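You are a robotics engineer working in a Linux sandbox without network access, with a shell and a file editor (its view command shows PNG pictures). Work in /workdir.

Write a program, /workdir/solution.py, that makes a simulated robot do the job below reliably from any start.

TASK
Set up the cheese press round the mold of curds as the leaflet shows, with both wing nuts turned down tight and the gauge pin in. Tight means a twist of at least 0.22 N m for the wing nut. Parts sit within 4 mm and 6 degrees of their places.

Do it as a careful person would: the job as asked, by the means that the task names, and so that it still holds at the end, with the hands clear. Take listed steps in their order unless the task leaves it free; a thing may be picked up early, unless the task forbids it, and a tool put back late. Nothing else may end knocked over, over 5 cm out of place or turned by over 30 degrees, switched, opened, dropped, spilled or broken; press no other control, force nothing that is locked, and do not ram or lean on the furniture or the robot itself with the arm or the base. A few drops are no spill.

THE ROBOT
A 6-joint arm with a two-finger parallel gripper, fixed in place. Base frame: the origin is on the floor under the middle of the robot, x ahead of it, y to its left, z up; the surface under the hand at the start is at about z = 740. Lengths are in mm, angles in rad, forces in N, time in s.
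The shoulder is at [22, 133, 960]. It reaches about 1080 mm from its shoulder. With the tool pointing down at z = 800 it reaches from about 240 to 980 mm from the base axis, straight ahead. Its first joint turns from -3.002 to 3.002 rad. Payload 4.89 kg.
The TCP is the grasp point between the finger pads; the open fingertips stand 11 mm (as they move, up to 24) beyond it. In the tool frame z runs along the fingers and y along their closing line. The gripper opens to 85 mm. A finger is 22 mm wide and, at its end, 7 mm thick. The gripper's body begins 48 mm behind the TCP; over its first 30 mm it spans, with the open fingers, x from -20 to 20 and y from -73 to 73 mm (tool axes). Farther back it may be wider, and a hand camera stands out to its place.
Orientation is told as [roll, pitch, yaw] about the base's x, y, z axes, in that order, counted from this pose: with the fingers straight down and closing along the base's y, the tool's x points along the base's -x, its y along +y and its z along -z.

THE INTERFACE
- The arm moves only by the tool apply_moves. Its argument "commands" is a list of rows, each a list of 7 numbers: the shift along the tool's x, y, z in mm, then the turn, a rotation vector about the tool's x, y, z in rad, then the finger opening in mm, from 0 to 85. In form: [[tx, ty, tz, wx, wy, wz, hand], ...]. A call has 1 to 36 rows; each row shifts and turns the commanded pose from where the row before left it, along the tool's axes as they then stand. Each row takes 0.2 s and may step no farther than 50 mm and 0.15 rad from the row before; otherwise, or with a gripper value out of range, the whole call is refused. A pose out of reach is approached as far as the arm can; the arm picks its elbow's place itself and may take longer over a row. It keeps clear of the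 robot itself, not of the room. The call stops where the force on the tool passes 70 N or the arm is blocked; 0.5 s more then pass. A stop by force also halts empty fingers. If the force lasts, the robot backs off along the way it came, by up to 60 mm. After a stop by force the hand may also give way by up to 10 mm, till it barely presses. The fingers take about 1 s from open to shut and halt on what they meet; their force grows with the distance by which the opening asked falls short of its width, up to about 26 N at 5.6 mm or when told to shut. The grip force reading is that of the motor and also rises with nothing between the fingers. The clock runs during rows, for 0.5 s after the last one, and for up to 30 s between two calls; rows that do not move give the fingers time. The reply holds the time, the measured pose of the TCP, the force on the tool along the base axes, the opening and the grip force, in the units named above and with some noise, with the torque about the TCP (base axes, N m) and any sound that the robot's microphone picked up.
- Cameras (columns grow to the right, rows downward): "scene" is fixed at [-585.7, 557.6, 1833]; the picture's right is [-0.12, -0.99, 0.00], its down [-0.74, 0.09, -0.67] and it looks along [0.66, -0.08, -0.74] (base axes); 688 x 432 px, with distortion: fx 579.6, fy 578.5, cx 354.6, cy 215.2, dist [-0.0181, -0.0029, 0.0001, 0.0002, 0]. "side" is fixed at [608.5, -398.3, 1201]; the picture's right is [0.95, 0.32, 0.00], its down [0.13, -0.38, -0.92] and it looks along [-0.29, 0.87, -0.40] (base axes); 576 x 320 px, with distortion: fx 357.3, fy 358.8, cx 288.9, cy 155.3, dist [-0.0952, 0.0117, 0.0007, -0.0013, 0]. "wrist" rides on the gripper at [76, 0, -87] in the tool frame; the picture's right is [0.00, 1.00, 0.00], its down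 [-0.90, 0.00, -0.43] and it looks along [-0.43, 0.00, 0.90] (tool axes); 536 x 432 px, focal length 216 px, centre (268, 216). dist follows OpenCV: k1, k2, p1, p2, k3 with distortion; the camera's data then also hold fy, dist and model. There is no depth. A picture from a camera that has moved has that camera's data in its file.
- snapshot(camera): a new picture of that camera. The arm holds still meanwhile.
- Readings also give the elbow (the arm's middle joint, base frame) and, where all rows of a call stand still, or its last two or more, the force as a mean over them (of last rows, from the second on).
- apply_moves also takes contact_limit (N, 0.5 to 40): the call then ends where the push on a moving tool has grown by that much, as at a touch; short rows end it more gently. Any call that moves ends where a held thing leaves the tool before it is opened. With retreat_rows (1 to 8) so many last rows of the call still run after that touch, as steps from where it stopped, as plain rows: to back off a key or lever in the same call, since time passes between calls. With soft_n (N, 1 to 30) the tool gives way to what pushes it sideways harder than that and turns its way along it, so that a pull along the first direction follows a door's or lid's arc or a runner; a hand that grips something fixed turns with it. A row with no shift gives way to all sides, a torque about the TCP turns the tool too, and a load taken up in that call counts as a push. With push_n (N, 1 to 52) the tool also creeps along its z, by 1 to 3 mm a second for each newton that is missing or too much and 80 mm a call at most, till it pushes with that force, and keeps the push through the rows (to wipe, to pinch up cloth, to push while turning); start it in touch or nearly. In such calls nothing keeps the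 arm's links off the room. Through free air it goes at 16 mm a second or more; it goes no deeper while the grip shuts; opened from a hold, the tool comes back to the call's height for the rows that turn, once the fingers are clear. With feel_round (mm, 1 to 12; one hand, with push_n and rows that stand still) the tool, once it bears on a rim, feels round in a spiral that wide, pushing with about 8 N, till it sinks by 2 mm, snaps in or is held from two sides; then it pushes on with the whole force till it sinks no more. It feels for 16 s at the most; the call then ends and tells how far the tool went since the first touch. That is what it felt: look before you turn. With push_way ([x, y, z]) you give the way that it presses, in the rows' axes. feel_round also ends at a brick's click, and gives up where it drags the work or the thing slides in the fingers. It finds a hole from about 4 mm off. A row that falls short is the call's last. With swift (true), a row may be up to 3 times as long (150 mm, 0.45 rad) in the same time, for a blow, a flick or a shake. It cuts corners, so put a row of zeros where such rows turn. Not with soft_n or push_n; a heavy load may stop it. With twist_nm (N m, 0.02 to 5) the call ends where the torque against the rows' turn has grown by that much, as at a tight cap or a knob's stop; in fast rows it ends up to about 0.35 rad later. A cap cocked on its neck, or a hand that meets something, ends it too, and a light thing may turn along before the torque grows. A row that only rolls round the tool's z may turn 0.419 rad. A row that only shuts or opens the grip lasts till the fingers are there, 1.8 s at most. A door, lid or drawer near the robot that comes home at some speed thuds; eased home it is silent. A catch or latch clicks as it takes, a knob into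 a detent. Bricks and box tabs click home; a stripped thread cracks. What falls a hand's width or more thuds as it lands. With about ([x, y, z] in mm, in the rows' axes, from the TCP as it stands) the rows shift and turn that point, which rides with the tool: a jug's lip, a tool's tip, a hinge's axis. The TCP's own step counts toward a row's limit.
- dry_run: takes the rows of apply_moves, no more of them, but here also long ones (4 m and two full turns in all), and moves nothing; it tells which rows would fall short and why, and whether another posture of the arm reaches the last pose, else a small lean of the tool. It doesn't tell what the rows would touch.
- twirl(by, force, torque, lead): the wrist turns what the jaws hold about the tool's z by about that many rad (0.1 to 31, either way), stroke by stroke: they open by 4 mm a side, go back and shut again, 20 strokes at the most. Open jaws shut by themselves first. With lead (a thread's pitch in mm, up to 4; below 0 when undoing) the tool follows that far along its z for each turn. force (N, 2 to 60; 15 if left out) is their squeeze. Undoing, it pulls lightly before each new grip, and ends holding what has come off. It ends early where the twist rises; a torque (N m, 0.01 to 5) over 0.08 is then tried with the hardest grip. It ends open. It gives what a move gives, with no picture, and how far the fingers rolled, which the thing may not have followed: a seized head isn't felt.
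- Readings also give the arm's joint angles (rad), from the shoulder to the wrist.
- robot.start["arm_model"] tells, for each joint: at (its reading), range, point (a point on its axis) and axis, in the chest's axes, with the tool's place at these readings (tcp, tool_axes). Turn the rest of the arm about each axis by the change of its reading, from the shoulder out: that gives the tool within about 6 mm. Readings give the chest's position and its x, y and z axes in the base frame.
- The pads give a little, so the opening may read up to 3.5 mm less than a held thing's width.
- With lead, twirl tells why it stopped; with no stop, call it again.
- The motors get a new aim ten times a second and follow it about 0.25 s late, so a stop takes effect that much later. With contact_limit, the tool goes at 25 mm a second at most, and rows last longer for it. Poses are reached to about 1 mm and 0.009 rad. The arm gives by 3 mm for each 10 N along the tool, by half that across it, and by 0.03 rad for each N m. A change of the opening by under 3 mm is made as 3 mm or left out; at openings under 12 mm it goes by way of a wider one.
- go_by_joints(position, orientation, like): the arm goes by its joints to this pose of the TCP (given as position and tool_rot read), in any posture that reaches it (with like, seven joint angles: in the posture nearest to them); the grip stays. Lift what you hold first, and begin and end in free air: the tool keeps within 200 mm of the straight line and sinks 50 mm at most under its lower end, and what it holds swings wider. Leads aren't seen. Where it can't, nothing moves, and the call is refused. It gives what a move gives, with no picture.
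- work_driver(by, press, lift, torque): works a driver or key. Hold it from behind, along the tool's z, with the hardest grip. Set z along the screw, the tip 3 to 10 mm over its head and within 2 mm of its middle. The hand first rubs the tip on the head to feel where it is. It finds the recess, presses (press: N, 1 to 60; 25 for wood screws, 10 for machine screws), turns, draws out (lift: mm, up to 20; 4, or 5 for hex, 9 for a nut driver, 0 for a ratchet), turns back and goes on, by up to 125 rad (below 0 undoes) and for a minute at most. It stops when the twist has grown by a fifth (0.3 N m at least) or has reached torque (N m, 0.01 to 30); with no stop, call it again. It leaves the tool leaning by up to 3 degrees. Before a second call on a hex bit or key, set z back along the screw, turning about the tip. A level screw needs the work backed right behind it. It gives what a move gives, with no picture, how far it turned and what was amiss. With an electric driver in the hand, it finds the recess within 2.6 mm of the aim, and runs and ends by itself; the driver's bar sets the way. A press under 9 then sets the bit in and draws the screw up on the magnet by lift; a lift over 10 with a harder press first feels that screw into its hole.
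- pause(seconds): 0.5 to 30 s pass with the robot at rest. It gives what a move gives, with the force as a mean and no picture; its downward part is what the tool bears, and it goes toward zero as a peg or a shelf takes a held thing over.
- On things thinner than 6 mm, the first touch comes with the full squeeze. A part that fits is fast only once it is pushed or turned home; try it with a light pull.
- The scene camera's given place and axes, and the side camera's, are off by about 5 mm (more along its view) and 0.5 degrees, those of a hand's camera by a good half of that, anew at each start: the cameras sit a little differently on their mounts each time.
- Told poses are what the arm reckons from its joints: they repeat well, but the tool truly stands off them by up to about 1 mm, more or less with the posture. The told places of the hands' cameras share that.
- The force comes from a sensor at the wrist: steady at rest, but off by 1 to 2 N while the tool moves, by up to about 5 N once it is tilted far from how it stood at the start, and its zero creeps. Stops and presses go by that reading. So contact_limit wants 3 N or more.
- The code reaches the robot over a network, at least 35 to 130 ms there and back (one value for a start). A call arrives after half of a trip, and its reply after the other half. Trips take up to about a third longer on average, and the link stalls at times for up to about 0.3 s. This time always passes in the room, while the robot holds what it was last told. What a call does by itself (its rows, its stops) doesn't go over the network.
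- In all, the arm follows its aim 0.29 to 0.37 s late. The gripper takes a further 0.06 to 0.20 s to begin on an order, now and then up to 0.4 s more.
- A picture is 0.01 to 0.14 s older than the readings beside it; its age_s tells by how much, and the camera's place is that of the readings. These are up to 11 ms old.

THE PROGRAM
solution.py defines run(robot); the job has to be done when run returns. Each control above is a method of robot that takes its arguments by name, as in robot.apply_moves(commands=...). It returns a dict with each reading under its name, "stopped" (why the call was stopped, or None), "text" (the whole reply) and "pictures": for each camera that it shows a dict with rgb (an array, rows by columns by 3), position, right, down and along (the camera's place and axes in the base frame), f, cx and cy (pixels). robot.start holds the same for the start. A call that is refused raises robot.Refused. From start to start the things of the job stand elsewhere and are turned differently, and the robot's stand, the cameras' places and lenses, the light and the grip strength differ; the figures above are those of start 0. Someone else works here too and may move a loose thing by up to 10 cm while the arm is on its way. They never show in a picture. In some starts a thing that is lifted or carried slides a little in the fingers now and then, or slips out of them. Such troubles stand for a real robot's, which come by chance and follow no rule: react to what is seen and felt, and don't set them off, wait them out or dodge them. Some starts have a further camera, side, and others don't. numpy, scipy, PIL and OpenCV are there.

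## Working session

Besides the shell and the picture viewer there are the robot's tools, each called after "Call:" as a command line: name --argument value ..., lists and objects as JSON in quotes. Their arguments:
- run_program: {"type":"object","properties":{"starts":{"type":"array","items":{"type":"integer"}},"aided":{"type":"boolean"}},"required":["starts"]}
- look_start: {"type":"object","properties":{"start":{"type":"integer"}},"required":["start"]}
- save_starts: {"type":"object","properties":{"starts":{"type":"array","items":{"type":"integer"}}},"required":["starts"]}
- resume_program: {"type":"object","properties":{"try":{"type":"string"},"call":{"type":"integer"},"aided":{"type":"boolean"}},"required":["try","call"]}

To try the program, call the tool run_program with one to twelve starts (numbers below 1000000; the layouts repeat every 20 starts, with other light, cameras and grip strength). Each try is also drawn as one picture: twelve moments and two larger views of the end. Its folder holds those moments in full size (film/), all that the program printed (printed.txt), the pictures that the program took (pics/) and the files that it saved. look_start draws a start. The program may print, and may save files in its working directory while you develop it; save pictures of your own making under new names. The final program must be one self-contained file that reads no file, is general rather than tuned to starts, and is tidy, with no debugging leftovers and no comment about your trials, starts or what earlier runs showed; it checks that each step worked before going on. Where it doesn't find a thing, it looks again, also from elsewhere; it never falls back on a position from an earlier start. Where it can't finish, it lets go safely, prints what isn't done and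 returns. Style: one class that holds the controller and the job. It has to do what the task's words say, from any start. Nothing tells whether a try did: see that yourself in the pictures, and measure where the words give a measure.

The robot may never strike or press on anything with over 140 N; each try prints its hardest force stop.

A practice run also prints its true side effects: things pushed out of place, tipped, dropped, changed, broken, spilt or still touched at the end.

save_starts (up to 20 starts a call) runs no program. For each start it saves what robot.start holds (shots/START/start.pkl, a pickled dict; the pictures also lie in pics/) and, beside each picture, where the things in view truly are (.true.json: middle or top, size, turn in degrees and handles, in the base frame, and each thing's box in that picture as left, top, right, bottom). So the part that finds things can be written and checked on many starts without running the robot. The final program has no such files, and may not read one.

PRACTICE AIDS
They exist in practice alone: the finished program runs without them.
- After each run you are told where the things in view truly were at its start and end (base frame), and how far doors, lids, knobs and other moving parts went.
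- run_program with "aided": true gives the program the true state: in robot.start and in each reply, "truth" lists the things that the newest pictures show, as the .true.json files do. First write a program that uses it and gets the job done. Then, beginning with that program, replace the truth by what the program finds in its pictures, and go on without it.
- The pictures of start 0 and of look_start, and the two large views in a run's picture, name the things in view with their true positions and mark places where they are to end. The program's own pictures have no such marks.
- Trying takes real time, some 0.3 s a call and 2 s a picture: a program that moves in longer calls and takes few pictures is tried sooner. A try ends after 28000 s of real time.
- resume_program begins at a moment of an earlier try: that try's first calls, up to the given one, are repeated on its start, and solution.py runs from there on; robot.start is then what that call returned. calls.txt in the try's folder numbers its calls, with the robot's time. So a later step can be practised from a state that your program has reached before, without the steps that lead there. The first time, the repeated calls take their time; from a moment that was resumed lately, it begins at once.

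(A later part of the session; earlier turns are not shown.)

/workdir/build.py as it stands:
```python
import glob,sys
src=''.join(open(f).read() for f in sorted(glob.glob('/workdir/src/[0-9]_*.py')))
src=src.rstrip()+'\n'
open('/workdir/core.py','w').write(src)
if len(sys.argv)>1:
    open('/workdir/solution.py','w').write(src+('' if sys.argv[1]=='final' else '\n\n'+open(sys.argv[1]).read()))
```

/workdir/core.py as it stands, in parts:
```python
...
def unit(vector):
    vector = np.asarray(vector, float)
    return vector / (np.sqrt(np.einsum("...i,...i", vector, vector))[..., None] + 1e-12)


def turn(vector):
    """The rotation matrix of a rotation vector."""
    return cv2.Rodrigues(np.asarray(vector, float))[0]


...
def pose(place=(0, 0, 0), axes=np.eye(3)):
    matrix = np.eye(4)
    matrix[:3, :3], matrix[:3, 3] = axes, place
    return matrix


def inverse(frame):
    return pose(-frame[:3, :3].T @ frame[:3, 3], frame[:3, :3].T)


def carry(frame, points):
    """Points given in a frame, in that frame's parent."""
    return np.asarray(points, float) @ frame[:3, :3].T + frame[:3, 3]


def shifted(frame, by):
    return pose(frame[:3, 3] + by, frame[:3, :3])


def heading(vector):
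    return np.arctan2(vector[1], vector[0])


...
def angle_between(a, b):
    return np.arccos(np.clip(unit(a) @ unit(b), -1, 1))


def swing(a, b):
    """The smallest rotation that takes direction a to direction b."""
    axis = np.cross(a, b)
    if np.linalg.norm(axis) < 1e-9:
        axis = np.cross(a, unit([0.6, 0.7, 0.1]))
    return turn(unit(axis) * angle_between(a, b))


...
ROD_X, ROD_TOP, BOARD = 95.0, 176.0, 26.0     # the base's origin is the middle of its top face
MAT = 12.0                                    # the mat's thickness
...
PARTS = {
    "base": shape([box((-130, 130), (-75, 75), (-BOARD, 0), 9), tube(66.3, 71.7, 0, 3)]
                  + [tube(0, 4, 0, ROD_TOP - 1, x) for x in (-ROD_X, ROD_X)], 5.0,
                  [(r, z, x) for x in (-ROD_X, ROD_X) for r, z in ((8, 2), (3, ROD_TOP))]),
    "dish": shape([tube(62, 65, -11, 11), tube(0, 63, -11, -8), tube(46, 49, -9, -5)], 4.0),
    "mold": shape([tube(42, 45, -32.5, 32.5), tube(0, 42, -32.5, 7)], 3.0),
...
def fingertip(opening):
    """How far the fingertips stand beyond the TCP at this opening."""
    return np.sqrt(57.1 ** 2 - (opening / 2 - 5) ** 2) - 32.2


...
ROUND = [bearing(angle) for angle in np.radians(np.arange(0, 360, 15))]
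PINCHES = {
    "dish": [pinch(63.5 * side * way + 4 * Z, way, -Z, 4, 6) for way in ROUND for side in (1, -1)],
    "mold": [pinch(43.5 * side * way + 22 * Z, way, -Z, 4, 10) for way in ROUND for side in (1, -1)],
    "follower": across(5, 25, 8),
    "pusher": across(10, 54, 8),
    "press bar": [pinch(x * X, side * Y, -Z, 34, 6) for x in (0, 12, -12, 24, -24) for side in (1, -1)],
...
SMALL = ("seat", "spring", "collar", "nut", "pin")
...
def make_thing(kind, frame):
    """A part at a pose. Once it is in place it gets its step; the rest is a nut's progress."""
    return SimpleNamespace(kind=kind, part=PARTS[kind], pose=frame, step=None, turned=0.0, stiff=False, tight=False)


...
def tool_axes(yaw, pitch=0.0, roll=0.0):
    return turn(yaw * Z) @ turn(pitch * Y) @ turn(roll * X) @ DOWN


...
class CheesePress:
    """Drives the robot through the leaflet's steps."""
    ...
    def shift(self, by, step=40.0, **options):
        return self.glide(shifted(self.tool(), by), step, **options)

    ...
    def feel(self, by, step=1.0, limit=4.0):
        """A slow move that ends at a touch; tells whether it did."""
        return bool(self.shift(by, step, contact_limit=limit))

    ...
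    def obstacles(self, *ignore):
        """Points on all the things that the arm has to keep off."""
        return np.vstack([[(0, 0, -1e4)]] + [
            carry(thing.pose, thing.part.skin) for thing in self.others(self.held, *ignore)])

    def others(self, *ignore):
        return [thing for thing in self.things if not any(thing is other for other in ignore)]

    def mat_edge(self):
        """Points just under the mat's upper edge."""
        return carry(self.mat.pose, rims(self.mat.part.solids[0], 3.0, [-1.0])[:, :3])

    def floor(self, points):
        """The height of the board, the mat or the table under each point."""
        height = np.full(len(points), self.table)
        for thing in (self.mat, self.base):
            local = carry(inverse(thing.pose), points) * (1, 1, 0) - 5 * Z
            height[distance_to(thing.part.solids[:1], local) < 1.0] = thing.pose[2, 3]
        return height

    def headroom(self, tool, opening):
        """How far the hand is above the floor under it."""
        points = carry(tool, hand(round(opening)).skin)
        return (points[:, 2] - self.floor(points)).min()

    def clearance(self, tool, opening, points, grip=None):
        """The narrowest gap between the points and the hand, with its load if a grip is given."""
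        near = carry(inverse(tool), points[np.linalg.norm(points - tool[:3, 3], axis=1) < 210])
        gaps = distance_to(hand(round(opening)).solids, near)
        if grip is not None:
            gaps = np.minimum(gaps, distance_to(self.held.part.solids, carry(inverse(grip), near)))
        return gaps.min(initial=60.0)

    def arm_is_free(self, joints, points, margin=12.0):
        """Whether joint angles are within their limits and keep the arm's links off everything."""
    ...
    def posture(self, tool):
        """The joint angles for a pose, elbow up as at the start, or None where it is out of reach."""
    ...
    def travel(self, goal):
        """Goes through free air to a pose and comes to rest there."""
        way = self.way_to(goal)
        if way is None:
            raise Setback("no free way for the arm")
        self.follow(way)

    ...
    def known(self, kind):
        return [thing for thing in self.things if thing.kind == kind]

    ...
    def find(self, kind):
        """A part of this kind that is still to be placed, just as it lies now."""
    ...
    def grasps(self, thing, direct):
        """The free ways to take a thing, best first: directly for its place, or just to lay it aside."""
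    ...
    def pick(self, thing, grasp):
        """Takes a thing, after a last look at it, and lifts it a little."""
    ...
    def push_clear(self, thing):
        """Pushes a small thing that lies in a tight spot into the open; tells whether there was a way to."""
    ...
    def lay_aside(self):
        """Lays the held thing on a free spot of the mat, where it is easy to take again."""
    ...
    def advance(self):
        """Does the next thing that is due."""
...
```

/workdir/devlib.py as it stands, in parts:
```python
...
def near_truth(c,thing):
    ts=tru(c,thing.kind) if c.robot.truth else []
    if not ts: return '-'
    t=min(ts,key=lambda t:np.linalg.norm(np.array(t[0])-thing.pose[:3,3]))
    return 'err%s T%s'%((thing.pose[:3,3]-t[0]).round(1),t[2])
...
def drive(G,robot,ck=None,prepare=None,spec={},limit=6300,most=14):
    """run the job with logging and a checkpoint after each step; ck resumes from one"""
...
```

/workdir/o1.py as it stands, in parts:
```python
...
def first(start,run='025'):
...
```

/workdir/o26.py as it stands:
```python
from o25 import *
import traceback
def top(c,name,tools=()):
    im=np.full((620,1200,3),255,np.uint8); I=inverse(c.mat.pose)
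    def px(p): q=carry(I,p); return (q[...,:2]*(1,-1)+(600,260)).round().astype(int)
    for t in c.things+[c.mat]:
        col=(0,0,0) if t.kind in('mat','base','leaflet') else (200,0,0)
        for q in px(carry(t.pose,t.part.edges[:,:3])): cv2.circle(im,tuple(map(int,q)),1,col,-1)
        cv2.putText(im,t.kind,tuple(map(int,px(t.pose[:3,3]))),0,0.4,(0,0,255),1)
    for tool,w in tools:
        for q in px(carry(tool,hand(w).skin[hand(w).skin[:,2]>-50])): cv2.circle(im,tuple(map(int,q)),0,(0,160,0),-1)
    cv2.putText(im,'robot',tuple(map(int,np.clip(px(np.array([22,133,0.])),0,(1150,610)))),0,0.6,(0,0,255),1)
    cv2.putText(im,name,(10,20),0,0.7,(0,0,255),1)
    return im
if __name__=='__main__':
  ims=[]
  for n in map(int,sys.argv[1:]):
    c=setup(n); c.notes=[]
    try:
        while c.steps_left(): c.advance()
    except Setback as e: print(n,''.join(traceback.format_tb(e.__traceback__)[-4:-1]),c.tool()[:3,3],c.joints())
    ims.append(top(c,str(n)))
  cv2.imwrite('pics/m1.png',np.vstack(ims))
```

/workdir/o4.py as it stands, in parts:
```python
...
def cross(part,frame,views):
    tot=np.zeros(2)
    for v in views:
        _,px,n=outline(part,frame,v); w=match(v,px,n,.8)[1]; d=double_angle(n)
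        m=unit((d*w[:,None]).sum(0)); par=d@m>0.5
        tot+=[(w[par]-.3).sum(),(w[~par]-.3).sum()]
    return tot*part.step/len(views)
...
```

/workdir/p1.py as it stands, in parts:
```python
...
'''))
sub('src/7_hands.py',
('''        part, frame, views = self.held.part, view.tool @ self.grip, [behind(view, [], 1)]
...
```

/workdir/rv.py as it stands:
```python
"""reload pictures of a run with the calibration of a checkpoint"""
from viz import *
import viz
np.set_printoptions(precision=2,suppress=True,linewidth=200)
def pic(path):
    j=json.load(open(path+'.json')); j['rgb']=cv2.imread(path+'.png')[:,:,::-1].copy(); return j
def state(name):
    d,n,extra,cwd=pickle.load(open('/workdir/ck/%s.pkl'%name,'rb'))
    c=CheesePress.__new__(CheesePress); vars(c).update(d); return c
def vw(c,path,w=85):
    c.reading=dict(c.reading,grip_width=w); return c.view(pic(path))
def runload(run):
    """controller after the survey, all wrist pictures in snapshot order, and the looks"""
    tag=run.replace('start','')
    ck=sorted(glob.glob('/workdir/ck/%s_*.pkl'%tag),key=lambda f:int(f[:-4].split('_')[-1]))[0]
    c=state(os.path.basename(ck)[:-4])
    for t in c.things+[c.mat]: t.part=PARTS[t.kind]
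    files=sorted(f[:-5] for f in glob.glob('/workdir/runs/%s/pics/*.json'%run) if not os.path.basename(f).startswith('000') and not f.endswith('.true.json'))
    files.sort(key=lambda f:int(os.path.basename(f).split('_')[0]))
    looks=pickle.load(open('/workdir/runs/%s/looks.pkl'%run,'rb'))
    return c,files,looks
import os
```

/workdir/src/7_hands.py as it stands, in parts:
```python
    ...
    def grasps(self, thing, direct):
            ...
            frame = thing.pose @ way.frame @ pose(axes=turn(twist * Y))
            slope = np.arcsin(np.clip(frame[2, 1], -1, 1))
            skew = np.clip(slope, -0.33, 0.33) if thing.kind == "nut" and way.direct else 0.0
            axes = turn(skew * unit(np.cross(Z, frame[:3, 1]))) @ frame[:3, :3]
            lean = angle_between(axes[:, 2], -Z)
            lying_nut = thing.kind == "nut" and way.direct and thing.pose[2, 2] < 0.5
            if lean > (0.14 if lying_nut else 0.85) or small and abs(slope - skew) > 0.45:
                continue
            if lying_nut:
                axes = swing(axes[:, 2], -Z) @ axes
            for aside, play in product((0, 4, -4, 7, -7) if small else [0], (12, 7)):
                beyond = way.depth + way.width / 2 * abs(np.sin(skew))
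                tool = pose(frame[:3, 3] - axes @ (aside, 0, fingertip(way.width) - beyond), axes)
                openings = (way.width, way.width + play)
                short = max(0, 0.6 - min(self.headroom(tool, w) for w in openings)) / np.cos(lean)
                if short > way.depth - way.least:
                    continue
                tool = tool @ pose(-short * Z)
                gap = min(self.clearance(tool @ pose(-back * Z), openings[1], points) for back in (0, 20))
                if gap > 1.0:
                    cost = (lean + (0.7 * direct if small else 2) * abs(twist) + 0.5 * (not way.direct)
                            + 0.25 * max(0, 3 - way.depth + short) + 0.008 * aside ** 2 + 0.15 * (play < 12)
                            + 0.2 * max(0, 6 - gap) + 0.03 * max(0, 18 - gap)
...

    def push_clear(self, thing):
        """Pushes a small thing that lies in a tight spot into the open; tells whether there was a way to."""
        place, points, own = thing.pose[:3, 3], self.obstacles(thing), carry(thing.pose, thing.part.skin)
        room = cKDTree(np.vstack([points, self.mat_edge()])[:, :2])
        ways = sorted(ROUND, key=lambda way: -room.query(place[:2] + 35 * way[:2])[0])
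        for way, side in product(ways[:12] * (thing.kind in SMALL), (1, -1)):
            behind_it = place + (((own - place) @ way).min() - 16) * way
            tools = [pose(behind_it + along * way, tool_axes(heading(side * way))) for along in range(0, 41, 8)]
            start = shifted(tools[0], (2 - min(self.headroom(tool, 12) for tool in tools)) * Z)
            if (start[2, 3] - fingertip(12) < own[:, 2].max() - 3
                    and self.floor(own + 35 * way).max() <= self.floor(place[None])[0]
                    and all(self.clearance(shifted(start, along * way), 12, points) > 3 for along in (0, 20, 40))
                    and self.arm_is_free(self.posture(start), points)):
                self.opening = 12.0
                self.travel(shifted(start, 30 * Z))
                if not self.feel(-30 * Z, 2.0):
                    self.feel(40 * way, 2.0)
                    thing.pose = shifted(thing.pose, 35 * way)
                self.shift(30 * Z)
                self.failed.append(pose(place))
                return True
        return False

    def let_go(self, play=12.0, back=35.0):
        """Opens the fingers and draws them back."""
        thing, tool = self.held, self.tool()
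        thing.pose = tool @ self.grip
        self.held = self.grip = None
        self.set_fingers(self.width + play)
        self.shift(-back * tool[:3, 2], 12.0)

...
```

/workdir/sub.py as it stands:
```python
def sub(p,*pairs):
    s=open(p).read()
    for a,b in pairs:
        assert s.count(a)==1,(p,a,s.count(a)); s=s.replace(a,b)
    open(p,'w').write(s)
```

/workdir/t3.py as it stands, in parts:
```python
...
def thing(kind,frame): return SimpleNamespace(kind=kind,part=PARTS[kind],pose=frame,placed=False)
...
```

View /workdir/runs/043_start2214/film.png

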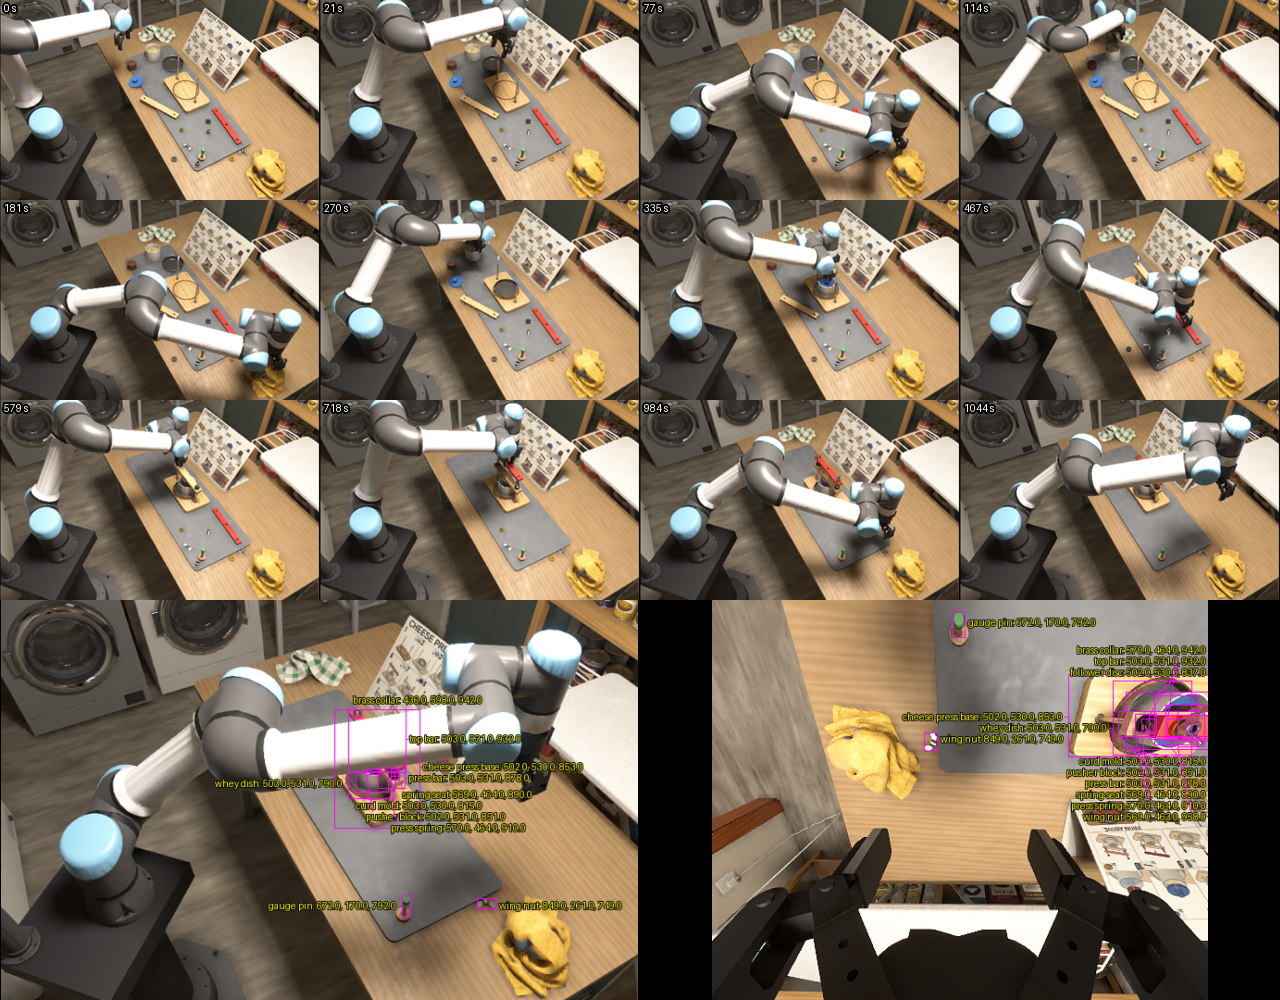

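```bash
cd /workdir; cat > o45.py <<'E'
from rv import *
c0,files,looks=runload('043_start2214')
c=state('043_2214_503')
for t in c.things+[c.mat]: t.part=PARTS[t.kind]
l=[l for l in looks if l['n']>=509][1]
nut=[t for t in c.known('nut') if not t.step][0]
P=[p for k,p in l['things'] if k=='nut' and p[2,3]<800][0]
nut.pose=P
print(P.round(2)); print('in mat',(inverse(c.mat.pose)@P).round(2)); print('table',c.table,'mat z',c.mat.pose[2,3])
print('edge dist',np.linalg.norm(c.mat_edge()[:,None]-carry(P,nut.part.skin)[None],axis=2).min())
print('direct',len(list(c.grasps(nut,True))),'any',len(list(c.grasps(nut,False))))
everything=np.vstack([c.obstacles(nut),c.mat_edge()]); points=everything[np.linalg.norm(everything-P[:3,3],axis=1)<260]
for i,way in enumerate(PINCHES['nut']):
  for twist in np.radians(np.arange(-180,180,15)):
    frame=P@way.frame@pose(axes=turn(twist*Y)); slope=np.arcsin(np.clip(frame[2,1],-1,1))
    skew=np.clip(slope,-.33,.33) if way.direct else 0.
    axes=turn(skew*unit(np.cross(Z,frame[:3,1])))@frame[:3,:3]; lean=angle_between(axes[:,2],-Z)
    if lean>(0.14 if way.direct else .85) or abs(slope-skew)>.45: continue
    if way.direct: axes=swing(axes[:,2],-Z)@axes
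    out=[]
    for aside in (0,4,-4,7,-7):
        play=7
        beyond=way.depth+way.width/2*abs(np.sin(skew))
        tool=pose(frame[:3,3]-axes@(aside,0,fingertip(way.width)-beyond),axes)
        op=(way.width,way.width+play)
        short=max(0,.6-min(c.headroom(tool,w) for w in op))/np.cos(lean)
        t2=tool@pose(-short*Z)
        gap=min(c.clearance(t2@pose(-b*Z),op[1],points) for b in (0,20))
        out.append('%d: s%.1f/%.1f g%.1f %s'%(aside,short,way.depth-way.least,gap,'A' if c.arm_is_free(c.posture(t2),everything) else '-'))
    print(i,way.width,'tw%4.0f sl%.2f lean%.2f'%(np.degrees(twist),slope,lean),' | '.join(out))
E
python3 o45.py; python3 - <<'E'
import glob,os
fs=sorted(glob.glob('/workdir/runs/043_start2214/pics/*wrist.png'),key=lambda f:int(os.path.basename(f).split('_')[0]))
print(fs[-4:])
import cv2,numpy as np
cv2.imwrite('/workdir/pics/n2214.png',np.hstack([cv2.imread(f) for f in fs[-3:]]))
E
```

```text
[[  0.95   0.01   0.3  850.04]
 [  0.3    0.    -0.95 261.29]
 [ -0.01   1.    -0.   748.54]
 [  0.     0.     0.     1.  ]]
in mat [[  0.47   0.01   0.88 435.37]
 [  0.88   0.01  -0.47  90.18]
 [ -0.01   1.     0.    -3.77]
 [  0.     0.     0.     1.  ]]
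table 740.3193354469201 mat z 752.3117968432533
edge dist 3.2714160153224827
direct 0 any 0
0 42 tw -90 sl-0.01 lean0.00 0: s10.7/5.7 g2.7 A | 4: s10.7/5.7 g2.7 A | -4: s10.7/5.7 g2.7 A | 7: s0.5/5.7 g0.3 A | -7: s10.7/5.7 g2.7 A
1 42 tw  90 sl0.01 lean0.00 0: s10.7/5.7 g2.7 A | 4: s10.7/5.7 g2.7 A | -4: s10.7/5.7 g2.7 A | 7: s10.7/5.7 g2.7 A | -7: s0.5/5.7 g0.3 A
2 15 tw-180 sl-0.00 lean0.01 0: s10.4/9.0 g1.7 - | 4: s10.4/9.0 g1.7 - | -4: s10.4/9.0 g1.8 - | 7: s10.4/9.0 g1.8 - | -7: s10.4/9.0 g1.8 -
2 15 tw-165 sl-0.00 lean0.25 0: s13.3/9.0 g2.4 - | 4: s14.3/9.0 g2.9 - | -4: s12.3/9.0 g2.0 - | 7: s15.1/9.0 g3.5 - | -7: s11.5/9.0 g1.9 -
2 15 tw-150 sl-0.00 lean0.51 0: s17.1/9.0 g2.9 - | 4: s19.4/9.0 g4.3 - | -4: s14.9/9.0 g1.8 - | 7: s21.1/9.0 g5.3 - | -7: s13.0/9.0 g1.3 -
2 15 tw-135 sl-0.00 lean0.77 0: s22.8/9.0 g4.3 - | 4: s26.7/9.0 g6.3 - | -4: s18.6/9.0 g2.9 - | 7: s29.6/9.0 g6.6 - | -7: s15.7/9.0 g1.5 -
2 15 tw 135 sl-0.00 lean0.80 0: s23.3/9.0 g5.4 - | 4: s19.2/9.0 g3.7 - | -4: s25.8/9.0 g6.5 - | 7: s16.1/9.0 g2.5 - | -7: s28.9/9.0 g7.2 -
2 15 tw 150 sl-0.00 lean0.54 0: s16.5/9.0 g2.7 - | 4: s15.0/9.0 g2.6 - | -4: s17.0/9.0 g3.2 - | 7: s13.2/9.0 g1.7 - | -7: s16.9/9.0 g3.2 -
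2 15 tw 165 sl-0.00 lean0.28 0: s13.0/9.0 g2.3 - | 4: s11.8/9.0 g1.2 - | -4: s12.3/9.0 g1.6 - | 7: s11.4/9.0 g1.5 - | -7: s12.3/9.0 g1.6 -
3 15 tw-180 sl0.00 lean0.01 0: s10.4/9.0 g1.7 A | 4: s10.4/9.0 g1.8 A | -4: s10.4/9.0 g1.7 A | 7: s10.4/9.0 g1.8 A | -7: s10.4/9.0 g1.8 A
3 15 tw-165 sl0.00 lean0.28 0: s13.0/9.0 g2.3 A | 4: s12.3/9.0 g1.6 A | -4: s11.8/9.0 g1.2 A | 7: s12.3/9.0 g1.6 A | -7: s11.4/9.0 g1.5 A
3 15 tw-150 sl0.00 lean0.54 0: s16.5/9.0 g2.7 - | 4: s17.0/9.0 g3.2 - | -4: s15.0/9.0 g2.6 - | 7: s16.9/9.0 g3.2 - | -7: s13.2/9.0 g1.7 -
3 15 tw-135 sl0.00 lean0.80 0: s23.3/9.0 g5.4 - | 4: s25.8/9.0 g6.5 - | -4: s19.2/9.0 g3.7 - | 7: s28.9/9.0 g7.2 - | -7: s16.1/9.0 g2.5 -
3 15 tw 135 sl0.00 lean0.77 0: s22.8/9.0 g4.3 A | 4: s18.6/9.0 g2.9 A | -4: s26.7/9.0 g6.3 A | 7: s15.7/9.0 g1.5 A | -7: s29.6/9.0 g6.6 A
3 15 tw 150 sl0.00 lean0.51 0: s17.1/9.0 g2.9 A | 4: s14.9/9.0 g1.8 A | -4: s19.4/9.0 g4.3 A | 7: s13.0/9.0 g1.3 A | -7: s21.1/9.0 g5.3 A
3 15 tw 165 sl0.00 lean0.25 0: s13.3/9.0 g2.4 A | 4: s12.3/9.0 g2.0 A | -4: s14.3/9.0 g2.9 A | 7: s11.5/9.0 g1.9 A | -7: s15.1/9.0 g3.5 A
['/workdir/runs/043_start2214/pics/604_wrist.png', '/workdir/runs/043_start2214/pics/608_wrist.png', '/workdir/runs/043_start2214/pics/611_wrist.png', '/workdir/runs/043_start2214/pics/613_wrist.png']
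```

View /workdir/pics/n2214.png

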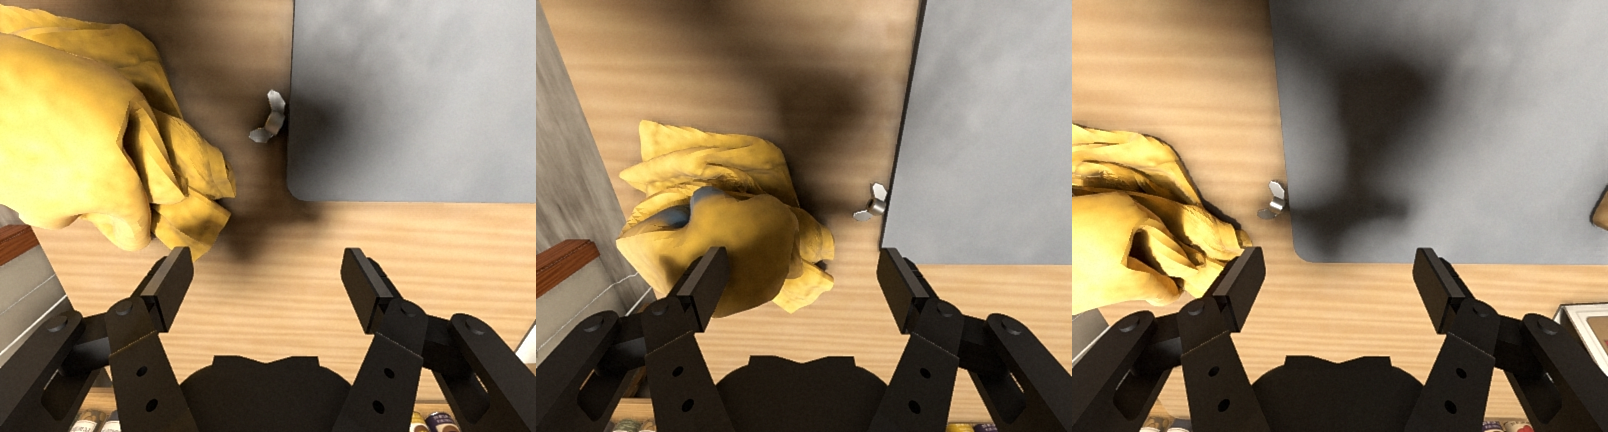

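```bash
cd /workdir; cat > o46.py <<'E'
"""which poses of small parts beside the mat's / board's edge or the pin's stand leave no move"""
from rv import *
import sys,time
from collections import Counter
c=state('043_2214_503')
for t in c.things+[c.mat]: t.part=PARTS[t.kind]
c.things=[t for t in c.things if not (t.kind=='nut' and not t.step)]
c.travel=lambda g: None; c.feel=lambda *a,**k: False; c.shift=lambda *a,**k: None
rng=np.random.default_rng(int(sys.argv[1])); secs=float(sys.argv[2]); where=sys.argv[3:]
POSES={'nut':[(10.5,0,0),(8.4,90,0),(8.4,90,18),(8.4,90,-18),(8.4,90,25),(8.4,90,-25),(8,126,0)],
       'seat':[(4,0,0),(13,90,0)],'collar':[(4,0,0),(11,90,0)],'spring':[(16,0,0),(8.7,90,0),(8.7,90,0)]}
res=Counter(); t0=time.time(); bad=[]
while time.time()-t0<secs:
    kind=rng.choice(['nut','nut','nut','seat','collar','spring']); h,tilt,roll=POSES[kind][rng.integers(len(POSES[kind]))]
    yaw=rng.uniform(0,2*np.pi); d=rng.uniform(0,8); w=rng.choice(where)
    R=turn(yaw*Z)@turn(np.radians(tilt)*X)@turn(np.radians(roll)*Z); part=PARTS[kind]
    skin=part.skin@R.T
    if w=='short': F=c.mat.pose; loc=pose((420+d-skin[:,0].min(),rng.uniform(-140,140),h-MAT),R)
    if w=='long': F=c.mat.pose; loc=pose((rng.uniform(150,400),-160-d-skin[:,1].max(),h-MAT),R)
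    if w=='board': F=c.base.pose; loc=pose((130+d-skin[:,0].min(),rng.uniform(-60,60),h-BOARD),R)
    if w=='front': F=c.base.pose; loc=pose((rng.uniform(-120,120),-75-d-skin[:,1].max(),h-BOARD),R)
    if w=='stand':
        F=c.known('stand')[0].pose@pose(axes=turn(rng.uniform(0,6.28)*Z)); F[2,3]=c.mat.pose[2,3]
        loc=pose((16.5+d-skin[:,0].min(),0,h),R)
    t=make_thing(kind,F@loc); c.failed=[]
    if w=='stand' and c.floor(carry(t.pose,part.skin)).min()<F[2,3]-1: continue
    c.things.append(t); out=''
    for _ in range(3):
        if next(c.grasps(t,False),None): out+='G'; break
        if c.push_clear(t): out+='p'
        else: out+='X'; break
    c.things=c.others(t)
    res[(w,kind,tilt,out)]+=1
    if not out.endswith('G'): bad.append((w,kind,tilt,roll,round(np.degrees(yaw)),round(d,1),out))
for k in sorted(res): print(*k,res[k])
for b in sorted(bad): print('BAD',*b)
print(sum(res.values()),len(bad))
E
(python3 o46.py 1 100 short long > /tmp/a.txt & python3 o46.py 2 100 board front stand > /tmp/b.txt; wait); grep -v BAD /tmp/a.txt; grep BAD /tmp/a.txt | head -50;  grep -v BAD /tmp/b.txt; grep BAD /tmp/b.txt | head -40
```

```text
long collar 0 G 17
long collar 90 G 18
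long nut 0 G 15
long nut 90 G 51
long nut 90 X 2
long nut 90 pG 4
long nut 126 G 4
long nut 126 pG 13
long seat 0 G 21
long seat 90 G 17
long spring 0 G 8
long spring 90 G 24
short collar 0 G 11
short collar 90 G 23
short nut 0 G 11
short nut 90 G 59
short nut 90 X 1
short nut 90 pG 1
short nut 126 G 8
short nut 126 pG 5
short seat 0 G 15
short seat 90 G 14
short spring 0 G 11
short spring 90 G 18
371 3
BAD long nut 90 -18 337 0.2 X
BAD long nut 90 0 26 0.6 X
BAD short nut 90 18 122 3.5 X
board collar 0 G 3
board collar 0 X 7
board collar 90 G 6
board collar 90 X 6
board nut 0 G 1
board nut 0 X 5
board nut 90 G 16
board nut 90 X 11
board nut 126 X 4
board seat 0 G 10
board seat 0 X 1
board seat 90 G 10
board seat 90 X 5
board spring 0 G 3
board spring 90 G 4
board spring 90 X 1
front collar 0 G 5
front collar 90 G 2
front collar 90 X 3
front nut 0 G 5
front nut 0 X 1
front nut 90 G 30
front nut 90 X 6
front nut 126 G 2
front nut 126 X 8
front seat 0 G 4
front seat 90 G 5
front seat 90 X 2
front spring 0 G 4
front spring 90 G 8
stand collar 0 G 8
stand collar 90 G 9
stand nut 0 G 9
stand nut 90 G 23
stand nut 126 G 4
stand nut 126 X 2
stand seat 0 G 4
stand seat 90 G 9
stand spring 0 G 7
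stand spring 90 G 10
263 62
BAD board collar 0 0 62 1.4 X
BAD board collar 0 0 196 2.1 X
BAD board collar 0 0 219 2.7 X
BAD board collar 0 0 285 2.4 X
BAD board collar 0 0 291 3.0 X
BAD board collar 0 0 316 2.4 X
BAD board collar 0 0 320 2.6 X
BAD board collar 90 0 37 0.4 X
BAD board collar 90 0 52 1.8 X
BAD board collar 90 0 133 1.0 X
BAD board collar 90 0 249 3.7 X
BAD board collar 90 0 268 0.3 X
BAD board collar 90 0 291 0.9 X
BAD board nut 0 0 54 1.7 X
BAD board nut 0 0 100 2.8 X
BAD board nut 0 0 116 6.2 X
BAD board nut 0 0 239 3.0 X
BAD board nut 0 0 293 5.5 X
BAD board nut 90 -25 77 6.6 X
BAD board nut 90 -18 67 1.9 X
BAD board nut 90 -18 109 2.9 X
BAD board nut 90 -18 298 0.9 X
BAD board nut 90 0 91 3.8 X
BAD board nut 90 0 99 6.1 X
BAD board nut 90 0 129 0.7 X
BAD board nut 90 18 57 0.4 X
BAD board nut 90 18 240 1.1 X
BAD board nut 90 25 90 4.9 X
BAD board nut 90 25 285 0.3 X
BAD board nut 126 0 169 6.5 X
BAD board nut 126 0 294 3.5 X
BAD board nut 126 0 313 3.3 X
BAD board nut 126 0 344 1.4 X
BAD board seat 0 0 82 1.2 X
BAD board seat 90 0 44 3.6 X
BAD board seat 90 0 55 3.3 X
BAD board seat 90 0 57 1.4 X
BAD board seat 90 0 217 0.9 X
BAD board seat 90 0 233 0.8 X
BAD board spring 90 0 221 2.3 X
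```

```bash
cd /workdir; cat collect.py o25.py o28.py; ls shots | tr '\n' ' '; ls shots/3 shots/3/pics
```

```text
import pickle
NAMES={'cheese press base':'base','whey dish':'dish','curd mold':'mold','follower disc':'follower','pusher block':'pusher','press bar':'press bar','top bar':'top bar','spring seat':'seat','press spring':'spring','brass collar':'collar','gauge pin':'pin','wing nut':'nut'}
def run(robot):
    import time
    c=CheesePress(robot); shots=[]; t0=time.process_time()
    for x in robot.start['truth']:
        k=NAMES.get(x['name'])
        if k: c.things.append(SimpleNamespace(kind=k,part=PARTS[k],pose=pose(np.array(x['centre'])-(79*Z if k=='base' else 0),turn(Z*np.radians(x['yaw'])))))
    B=[t for t in c.things if t.kind=='base'][0].pose
    u=B[:3,0]*np.sign(B[0,0]); v=np.cross(Z,u); yaw=heading(v); P=B[:3,3]*[1,1,0]
    def shot(T,tag):
        if c.posture(T) is None or c.clearance(T,85,c.obstacles(),c.posture(T))<15: print('skip',tag); return
        try: c.travel(T)
        except Setback as e: print(tag,e); return
        p=dict(c.snap()); p['tag']=tag; p['reading']={k:w for k,w in c.reading.items() if k not in('pictures','text','truth')}; shots.append(p)
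    for du,dv,z,dy,pit in ((0,-70,1060,0,-.4),(0,-70,1060,0,.35),(0,-70,1060,1.5,0),(0,-70,1060,-1.5,0),(-160,-80,1010,0,0),(-330,-100,950,0,0),(0,-120,1010,0,0),(200,-100,1000,0,0),(300,-10,930,0,0),(300,-130,930,0,0),(450,-130,930,0,0),(450,-10,930,0,0)):
        shot(pose(P+du*u+dv*v+z*Z,tool_axes(yaw+dy,pit)),'survey')
    for i,t in enumerate(c.things):
        if t.kind in('base','press bar','top bar','pin'): continue
        h=880 if t.kind=='mold' else 862
        for du,dv in ((0,70),(-65,-5),(65,-5)):
            shot(pose(t.pose[:3,3]*[1,1,0]+du*u+dv*v+h*Z,tool_axes(yaw)),i)
    pickle.dump(dict(shots=shots,truth=robot.start['truth'],start={k:w for k,w in robot.start.items()},end=c.reading.get('truth')),open('shots.pkl','wb'))
    print(time.process_time()-t0)
"""kinematic dry run of the whole job on a layout's true places"""
from rv import *
import sys,time
class Dry(CheesePress):
    def send(s,poses,rest=0,**o):
        j=s.joints()
        for p in poses:
            j=arm_joints(s.arm,p,j)
            if j is None: return 'out of reach'
            if not s.within_limits(j,0.0): s.notes.append('LIMIT')
        if poses:
            s._t=poses[-1]; J=np.zeros(7); J[s.turning]=j; s.reading=dict(s.reading,**{'joint angles':J}); s.rows+=len(poses)
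        s.reading=dict(s.reading,grip_width=s.width if s.held else s.opening)
    def tool(s): return s._t if hasattr(s,'_t') else CheesePress.tool(s)
    def view(s,p=None): return None
    def find(s,kind):
        t=next(t for t in s.known(kind) if not t.step); n=len(s.look_at(t.pose[:3,3]))
        if n<3: s.notes.append('looks%d'%n)
        s.things=s.others(t)+[t]; return t
    def pick(s,t,g):
        s.opening=g.opening; s.travel(g.tool@pose(-STANDOFF*Z)); s.follow([g.tool])
        s.held,s.grip,s.width=t,inverse(g.tool)@t.pose,g.width; s.follow([shifted(g.tool,30*Z)])
        if g.cost>0.6: s.notes.append('cost%.1f/w%.0f'%(g.cost,g.width))
    def lay_aside(s): s.notes.append('ASIDE'); CheesePress.lay_aside(s)
    def push_clear(s,t): r=CheesePress.push_clear(s,t); s.notes.append('PUSH%d'%r); return r
    def feel(s,by,*a):
        if s.held and by[2]<-15: by=by*10/16
        s.shift(by); return False
    def study_grip(s,v,o): return s.grip,False
    def shows_press(s,v): return True
    def study_slot(s,*a): pass
    def lower(s,slot,p):
        s.follow([shifted(p.tool,p.short*Z)]); s.slot_=slot
        if p.short>3 or p.tool[2,2]>-0.95: s.notes.append("short%.0f/z%.1f/w%.0f"%(p.short,p.tool[2,2],arm_pose(s.arm,s.joints())[1][3][2]))
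    def check(s,t,slot):
        n=len(s.look_at(slot.pose[:3,3],((0,55),(0,-55)))); t.pose=levelled(pose(slot.pose[:3,3],t.pose[:3,:3]))
        if n<2: s.notes.append('checks%d'%n)
    def stroke(s,nut): nut.turned+=np.pi; nut.tight=nut.turned>RUN; s.reading['grip_width']=99
    def roll(s,*a,**k): pass
def setup(n,flip=0):
    st=pickle.load(open('shots/%d/start.pkl'%n,'rb')); T=json.load(open('shots/%d/all.json'%n))
    c=Dry(SimpleNamespace(start=st,Refused=KeyError)); c.rows=0
    b=T[0]; c.base=make_thing('base',facing_away(pose(np.array(b['centre'])-75*Z,turn(np.radians(b['yaw'])*Z))))
    c.mat=make_thing('mat',c.base.pose@pose((0,-35.3,-26)))
    c.things=[c.base,make_thing("leaflet", c.mat.pose @ pose((-110, 195, -MAT), turn(-0.52 * X)))]
    for x in T[1:]:
        k=NAMES[x['name']]; p=np.array(x['centre']); A=turn(np.radians(x['yaw'])*Z)
        if k=='pin': p=p+33.2*Z; c.things.append(make_thing('stand',pose(p-66*Z)))
        if k in LARGE and x['tilt']>3:
            l=carry(inverse(c.mat.pose),p); out=c.mat.pose[:3,:3]@(np.sign(l[0])*X if abs(l[0])-420>abs(l[1])-160 else np.sign(l[1])*Y)
            A=turn(np.radians(x['tilt'])*np.cross(Z,out))@A
        elif x['tilt']>3: A=A@turn(np.radians(x['tilt'])*X*(1-2*flip))
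        c.things.append(make_thing(k,pose(p,A)))
    c.things.sort(key=lambda t:-t.pose[:3,3]@c.base.pose[:3,0])
    return c
if __name__=='__main__':
  for n in map(int,sys.argv[1:]):
    c=setup(n); out=[]; t0=time.time(); bad=0
    while c.steps_left() and bad<2:
        c.notes=[]; k=c.steps_left()[0].kind
        try: c.advance()
        except Setback as e: c.notes.append('SETBACK %s'%e); bad+=1; c.held=c.grip=None
        if c.notes: out.append('%s: %s'%(k,' '.join(c.notes)))
    print(n,'%.0fs'%(time.time()-t0),c.rows,' | '.join(out),flush=True)
"""dry run of one step with its part at a random place and pose (moved or dropped)"""
from o25 import *
from o26 import top
rng=np.random.default_rng(int(sys.argv[1])); t0=time.time(); ims=[]; N=0
while time.time()-t0<float(sys.argv[2]):
    n=rng.integers(20); c=setup(n); i=rng.integers(len(STEPS)-1); c.notes=[]
    for step in STEPS[:i]:
        t=next(t for t in c.known(step.kind) if not t.step); t.pose=c.slot(step).pose; t.step=step; t.tight=True
    step=STEPS[i]; t=next(t for t in c.known(step.kind) if not t.step); old=t.pose
    for _ in range(50):
        if rng.random()<0.5:
            p=old[:3,3]+grid(100,5)[rng.integers(1200)]; f=shifted(old,p-old[:3,3]); how='moved'
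        else:
            p=old[:3,3]+(c.slot(step).pose[:3,3]-old[:3,3])*rng.random()+np.r_[rng.normal(0,40,2),0]; how='dropped'
            R=RESTING[t.kind][0]
            if t.kind=='spring' and rng.random()<.8: R=resting(8.5,90)[0]
            if t.kind=='nut': R=[R,resting(8.5,90)[0],resting(8,126)[0],resting(10.5,180)[0]][rng.integers(4)]
            f=pose(p*(1,1,0),turn(rng.uniform(0,7)*Z))@R
        sk=carry(f,t.part.skin); fl=c.floor(sk)
        if np.ptp(fl)>1 and (t.kind not in BARS or c.floor(f[:3,3][None])[0]<fl.max()): continue
        f=shifted(f,(fl.max()-sk[:,2].min())*Z); sk=carry(f,t.part.skin)
        if all(distance_to(o.part.solids,carry(inverse(o.pose),sk)).min()>-0.2 for o in c.others(t)) and carry(inverse(c.mat.pose),sk)[:,1].max()<165: break
    else: continue
    t.pose=f; N+=1; c.find=lambda kind,c=c,t=t:(setattr(c,'things',[t]+c.others(t)),Dry.find(c,kind))[1]
    try: c.advance()
    except Setback as e:
        print(n,t.kind,how,'t%.0f'%np.degrees(np.arccos(f[2,2].clip(-1,1))),carry(inverse(c.base.pose),f[:3,3]).round(),'r%.0f'%np.hypot(*f[:2,3]),e,c.notes,flush=True)
print(N,'cases')
0 1 10 11 12 13 14 15 16 17 18 19 2 3 4 5 6 7 8 9 shots/3:
all.json
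pics
start.pkl

shots/3/pics:
000_scene.json
000_scene.png
000_scene.true.json
000_side.json
000_side.png
000_side.true.json
000_wrist.json
000_wrist.png
000_wrist.true.json
```

```bash
cd /workdir; cp -r src src_v2; sed -n 1,200p src/1_geometry.py | grep -n "def \|^[A-Z_]* =" ; grep -n "def distance_to" -A22 src/1_geometry.py; grep -n "def tool_axes" -A6 src/*.py; grep -n "def shifted" -A4 src/*.py
```

```text
18:DOWN = np.diag([-1.0, 1.0, -1.0])       # the tool's axes at zero roll, pitch and yaw
24:def unit(vector):
29:def turn(vector):
34:def rotvec(matrix):
38:def pose(place=(0, 0, 0), axes=np.eye(3)):
44:def inverse(frame):
48:def carry(frame, points):
53:def shifted(frame, by):
57:def heading(vector):
61:def bearing(angle):
66:def angle_between(a, b):
70:def swing(a, b):
78:def flat_distance(a, b):
82:def facing_away(frame):
87:def levelled(frame):
92:def tube(inner, outer, low, high, x=0.0):
98:def prism(polygon, low, high, axes=np.eye(3)):
109:def box(x, y, z, chamfer=0.0):
116:def pierced(solid, points, sight, skin=0.25):
129:def hidden(blockers, points, eye):
144:def distance_to(solids, points):
158:def circle(radius, z, step, x=0.0):
165:def line(a, b, step):
173:def rims(solid, step, levels=None):
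183:def skin_points(solids, step):
197:def shape(solids, step, marks=(), edges=None):
144:def distance_to(solids, points):
145-    """About how far each point lies outside the solids; below zero inside them."""
146-    nearest = np.full(len(points), np.inf)
147-    for solid in solids:
148-        if solid.planes is None:
149-            radius = np.hypot(points[:, 0] - solid.x, points[:, 1])
150-            gaps = [radius - solid.outer, solid.inner - radius if solid.inner else -radius - 99,
151-                    points[:, 2] - solid.high, solid.low - points[:, 2]]
152-        else:
153-            gaps = solid.planes @ points.T - solid.reach
154-        nearest = np.minimum(nearest, np.max(gaps, axis=0))
155-    return nearest
156-
157-
158-def circle(radius, z, step, x=0.0):
159-    """Points on a level circle, each followed by its tangent."""
160-    angles = np.linspace(0, 2 * np.pi, max(12, int(2 * np.pi * radius / step)), endpoint=False)
161-    c, s, zero = np.cos(angles), np.sin(angles), np.zeros(len(angles))
162-    return np.c_[x + radius * c, radius * s, z + zero, -s, c, zero]
163-
164-
165-def line(a, b, step):
166-    """Points on a straight edge, each followed by its tangent."""
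src/4_arm.py:44:def tool_axes(yaw, pitch=0.0, roll=0.0):
src/4_arm.py-45-    return turn(yaw * Z) @ turn(pitch * Y) @ turn(roll * X) @ DOWN
src/4_arm.py-46-
src/4_arm.py-47-
src/4_arm.py-48-def poses_between(start, goal, step=40.0, long_way=False):
src/4_arm.py-49-    """Poses along a straight move, in steps that one row may take."""
src/4_arm.py-50-    lean = rotvec(swing(start[:3, 2], goal[:3, 2]))
src/1_geometry.py:53:def shifted(frame, by):
src/1_geometry.py-54-    return pose(frame[:3, 3] + by, frame[:3, :3])
src/1_geometry.py-55-
src/1_geometry.py-56-
src/1_geometry.py-57-def heading(vector):
```

```bash
cd /workdir; python3 - <<'E'
from sub import sub
s=open('src/7_hands.py').read()
a=s.index('    def push_clear(self, thing):'); b=s.index('    def let_go(self')
s=s[:a]+'''    def pushes(self, thing):
        """Where the fingers can start, and which way they go, to push a thing toward the open; plainest first."""
        place, points, own = thing.pose[:3, 3], self.obstacles(thing), carry(thing.pose, thing.part.skin)
        room = cKDTree(np.vstack([points, self.mat_edge()])[:, :2])
        ways = [way for way in ROUND if room.query(place[:2] + 35 * way[:2])[0] > room.query(place[:2])[0] - 2
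                and self.floor(own + 35 * way).max() <= self.floor(own).max()]
        ways.sort(key=lambda way: -room.query(place[:2] + np.outer((35, 130), way[:2]))[0] @ (1, 0.1))
        for lean, aside, way, yaw in product((0, 0.3, -0.3), (0, 7, -7), ways, np.radians((0, 180, 90, 270))):
            axes = turn(lean * way) @ tool_axes(heading(way) + yaw)
            back = 16 + 6 * abs(np.sin(yaw)) - ((own - place) @ way).min()
            start = pose(place - back * way + aside * np.cross(Z, way) - fingertip(12) * axes[:, 2], axes)
            start = shifted(start, (1.5 - min(self.headroom(shifted(start, along * way), 12) for along in (0, 40))) * Z)
            if (min(self.clearance(shifted(start, along * way), 12, own) for along in (12, 18, 24)) < -2
                    and self.clearance(start, 12, own) > 1.5
                    and all(self.clearance(shifted(start, step), 12, points) > 2 for step in (0, 20 * way, 40 * way, 30 * Z))
                    and self.arm_is_free(self.posture(start), points)):
                yield start, way

    def push_clear(self, thing):
        """Pushes a small thing that lies in a tight spot into the open; tells whether there was a way to."""
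        start, way = next(self.pushes(thing), (None, None)) if thing.kind in SMALL else (None, None)
        if start is None:
            return False
        self.opening = 12.0
        self.failed.append(pose(thing.pose[:3, 3]))
        self.travel(shifted(start, 30 * Z))
        if not self.feel(-30 * Z, 2.0):
            self.feel(40 * way, 2.0)
            thing.pose = shifted(thing.pose, 35 * way)
        self.shift(30 * Z)
        return True

'''+s[b:]
open('src/7_hands.py','w').write(s)
sub('src/7_hands.py',("""            if lying_nut:
                axes = swing(axes[:, 2], -Z) @ axes
            for aside, play in product((0, 4, -4, 7, -7) if small else [0], (12, 7)):
""","""            if lying_nut:
                axes = swing(axes[:, 2], -Z) @ axes
            asides = [0, 4, -4, 7, -7] if small else [0]
            if lying_nut and not direct:        # the very tips of its wings will do to lay it aside
                asides.append(-9.5 * np.sign(axes[:, 0] @ thing.pose[:3, 2]))
            for aside, play in product(asides, (12, 7)):
"""))
E
python3 build.py; python3 o45.py | sed -n 9,13p; sed -i 's/for _ in range(3):/for _ in range(6):/' o46.py
(python3 o46.py 1 90 short long > /tmp/a.txt & python3 o46.py 2 90 board front stand > /tmp/b.txt; wait); grep -v BAD /tmp/a.txt | grep -v " G "; grep BAD /tmp/a.txt | head -50;  grep -v BAD /tmp/b.txt| grep -v " G "; grep BAD /tmp/b.txt | head -40
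```

```text
table 740.3193354469201 mat z 752.3117968432533
edge dist 3.2714160153224827
direct 0 any 4
0 42 tw -90 sl-0.01 lean0.00 0: s10.7/5.7 g2.7 A | 4: s10.7/5.7 g2.7 A | -4: s10.7/5.7 g2.7 A | 7: s0.5/5.7 g0.3 A | -7: s10.7/5.7 g2.7 A
1 42 tw  90 sl0.01 lean0.00 0: s10.7/5.7 g2.7 A | 4: s10.7/5.7 g2.7 A | -4: s10.7/5.7 g2.7 A | 7: s10.7/5.7 g2.7 A | -7: s0.5/5.7 g0.3 A
long nut 90 pG 2
long nut 126 pG 11
short nut 90 pG 2
short nut 126 pG 5
332 0
board collar 0 pG 1
board collar 0 ppG 1
board collar 0 pppG 1
board collar 90 X 1
board collar 90 pG 1
board collar 90 ppG 1
board collar 90 pppG 1
board nut 0 ppG 2
board nut 0 pppG 1
board nut 90 pG 3
board nut 90 ppG 1
board nut 90 ppppG 1
board nut 126 pG 1
board nut 126 pppppp 2
board seat 0 ppG 1
board seat 90 pG 1
board seat 90 ppG 1
board seat 90 pppG 1
board spring 90 pppG 1
front collar 90 pG 1
front collar 90 ppG 1
front nut 0 pG 1
front nut 90 pG 1
front nut 126 pG 1
front nut 126 ppG 4
front nut 126 ppppG 1
front seat 90 ppG 1
150 3
BAD board collar 90 0 268 0.3 X
BAD board nut 126 0 313 3.3 pppppp
BAD board nut 126 0 344 1.4 pppppp
```

```bash
cd /workdir; cat > t12.py <<'E'

import sys; sys.path.insert(0,"/workdir")
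import devlib,os
def run(robot):
    n=int(os.getcwd().split('start')[-1]); log=devlib.log
    def work(c):
        c.advance()
        def refind(t):
            c.things=[t]+c.others(t); t=c.find(t.kind); print('  now',carry(inverse(c.mat.pose),t.pose[:3,3]).round(1),t.pose[:3,2].round(2),devlib.near_truth(c,t)); return t
        def show(t): print(t.kind,carry(inverse(c.mat.pose),t.pose[:3,3]).round(1),t.pose[:3,2].round(2))
        def forced(t,ok):
            def pushes(thing):
                for start,way in CheesePress.pushes(c,thing):
                    if ok(start,way): print('  push',way.round(2),'z',start[:3,2].round(2),'x.way %.1f'%(start[:3,0]@way),'tip %.1f'%(start[2,3]-fingertip(12))); yield start,way
            c.pushes=pushes; r=c.push_clear(t); del c.pushes; print('  pushed',r); return refind(t)
        far=max(c.known('nut'),key=lambda t:t.pose[0,3])
        if n in (2214,614):
            show(far); t=refind(far); print('  direct',len(list(c.grasps(t,True))))
            g=next(g for g in c.grasps(t,False) if abs((inverse(t.pose)@g.tool)[2,3]-13)<0.7); c.pick(t,g); print('  picked',c.reading['grip_width'],c.grip[:3,3].round(1))
            c.lay_aside(); refind(t)
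        if n==54:
            show(far); t=refind(far); t=forced(t,lambda s,w:True); print('  grasps',len(list(c.grasps(t,False))))
        if n in (54,614,1104):
            lean=lambda s,w:s[2,2]>-0.99; flat=lambda s,w:abs(s[:3,0]@w)<0.5
            for t,ok in ((c.known('collar')[-1],lambda s,w:lean(s,w) and flat(s,w)),(c.known('seat')[-1],flat),(c.known('spring')[0],flat),(c.known('nut')[-1],lambda s,w:True)):
                show(t); t=refind(t); forced(t,ok)
    CheesePress.work=work
    devlib.drive(globals(),robot,limit=2500,most=14)
E
python3 build.py t12.py
```

```text
(no output)
```

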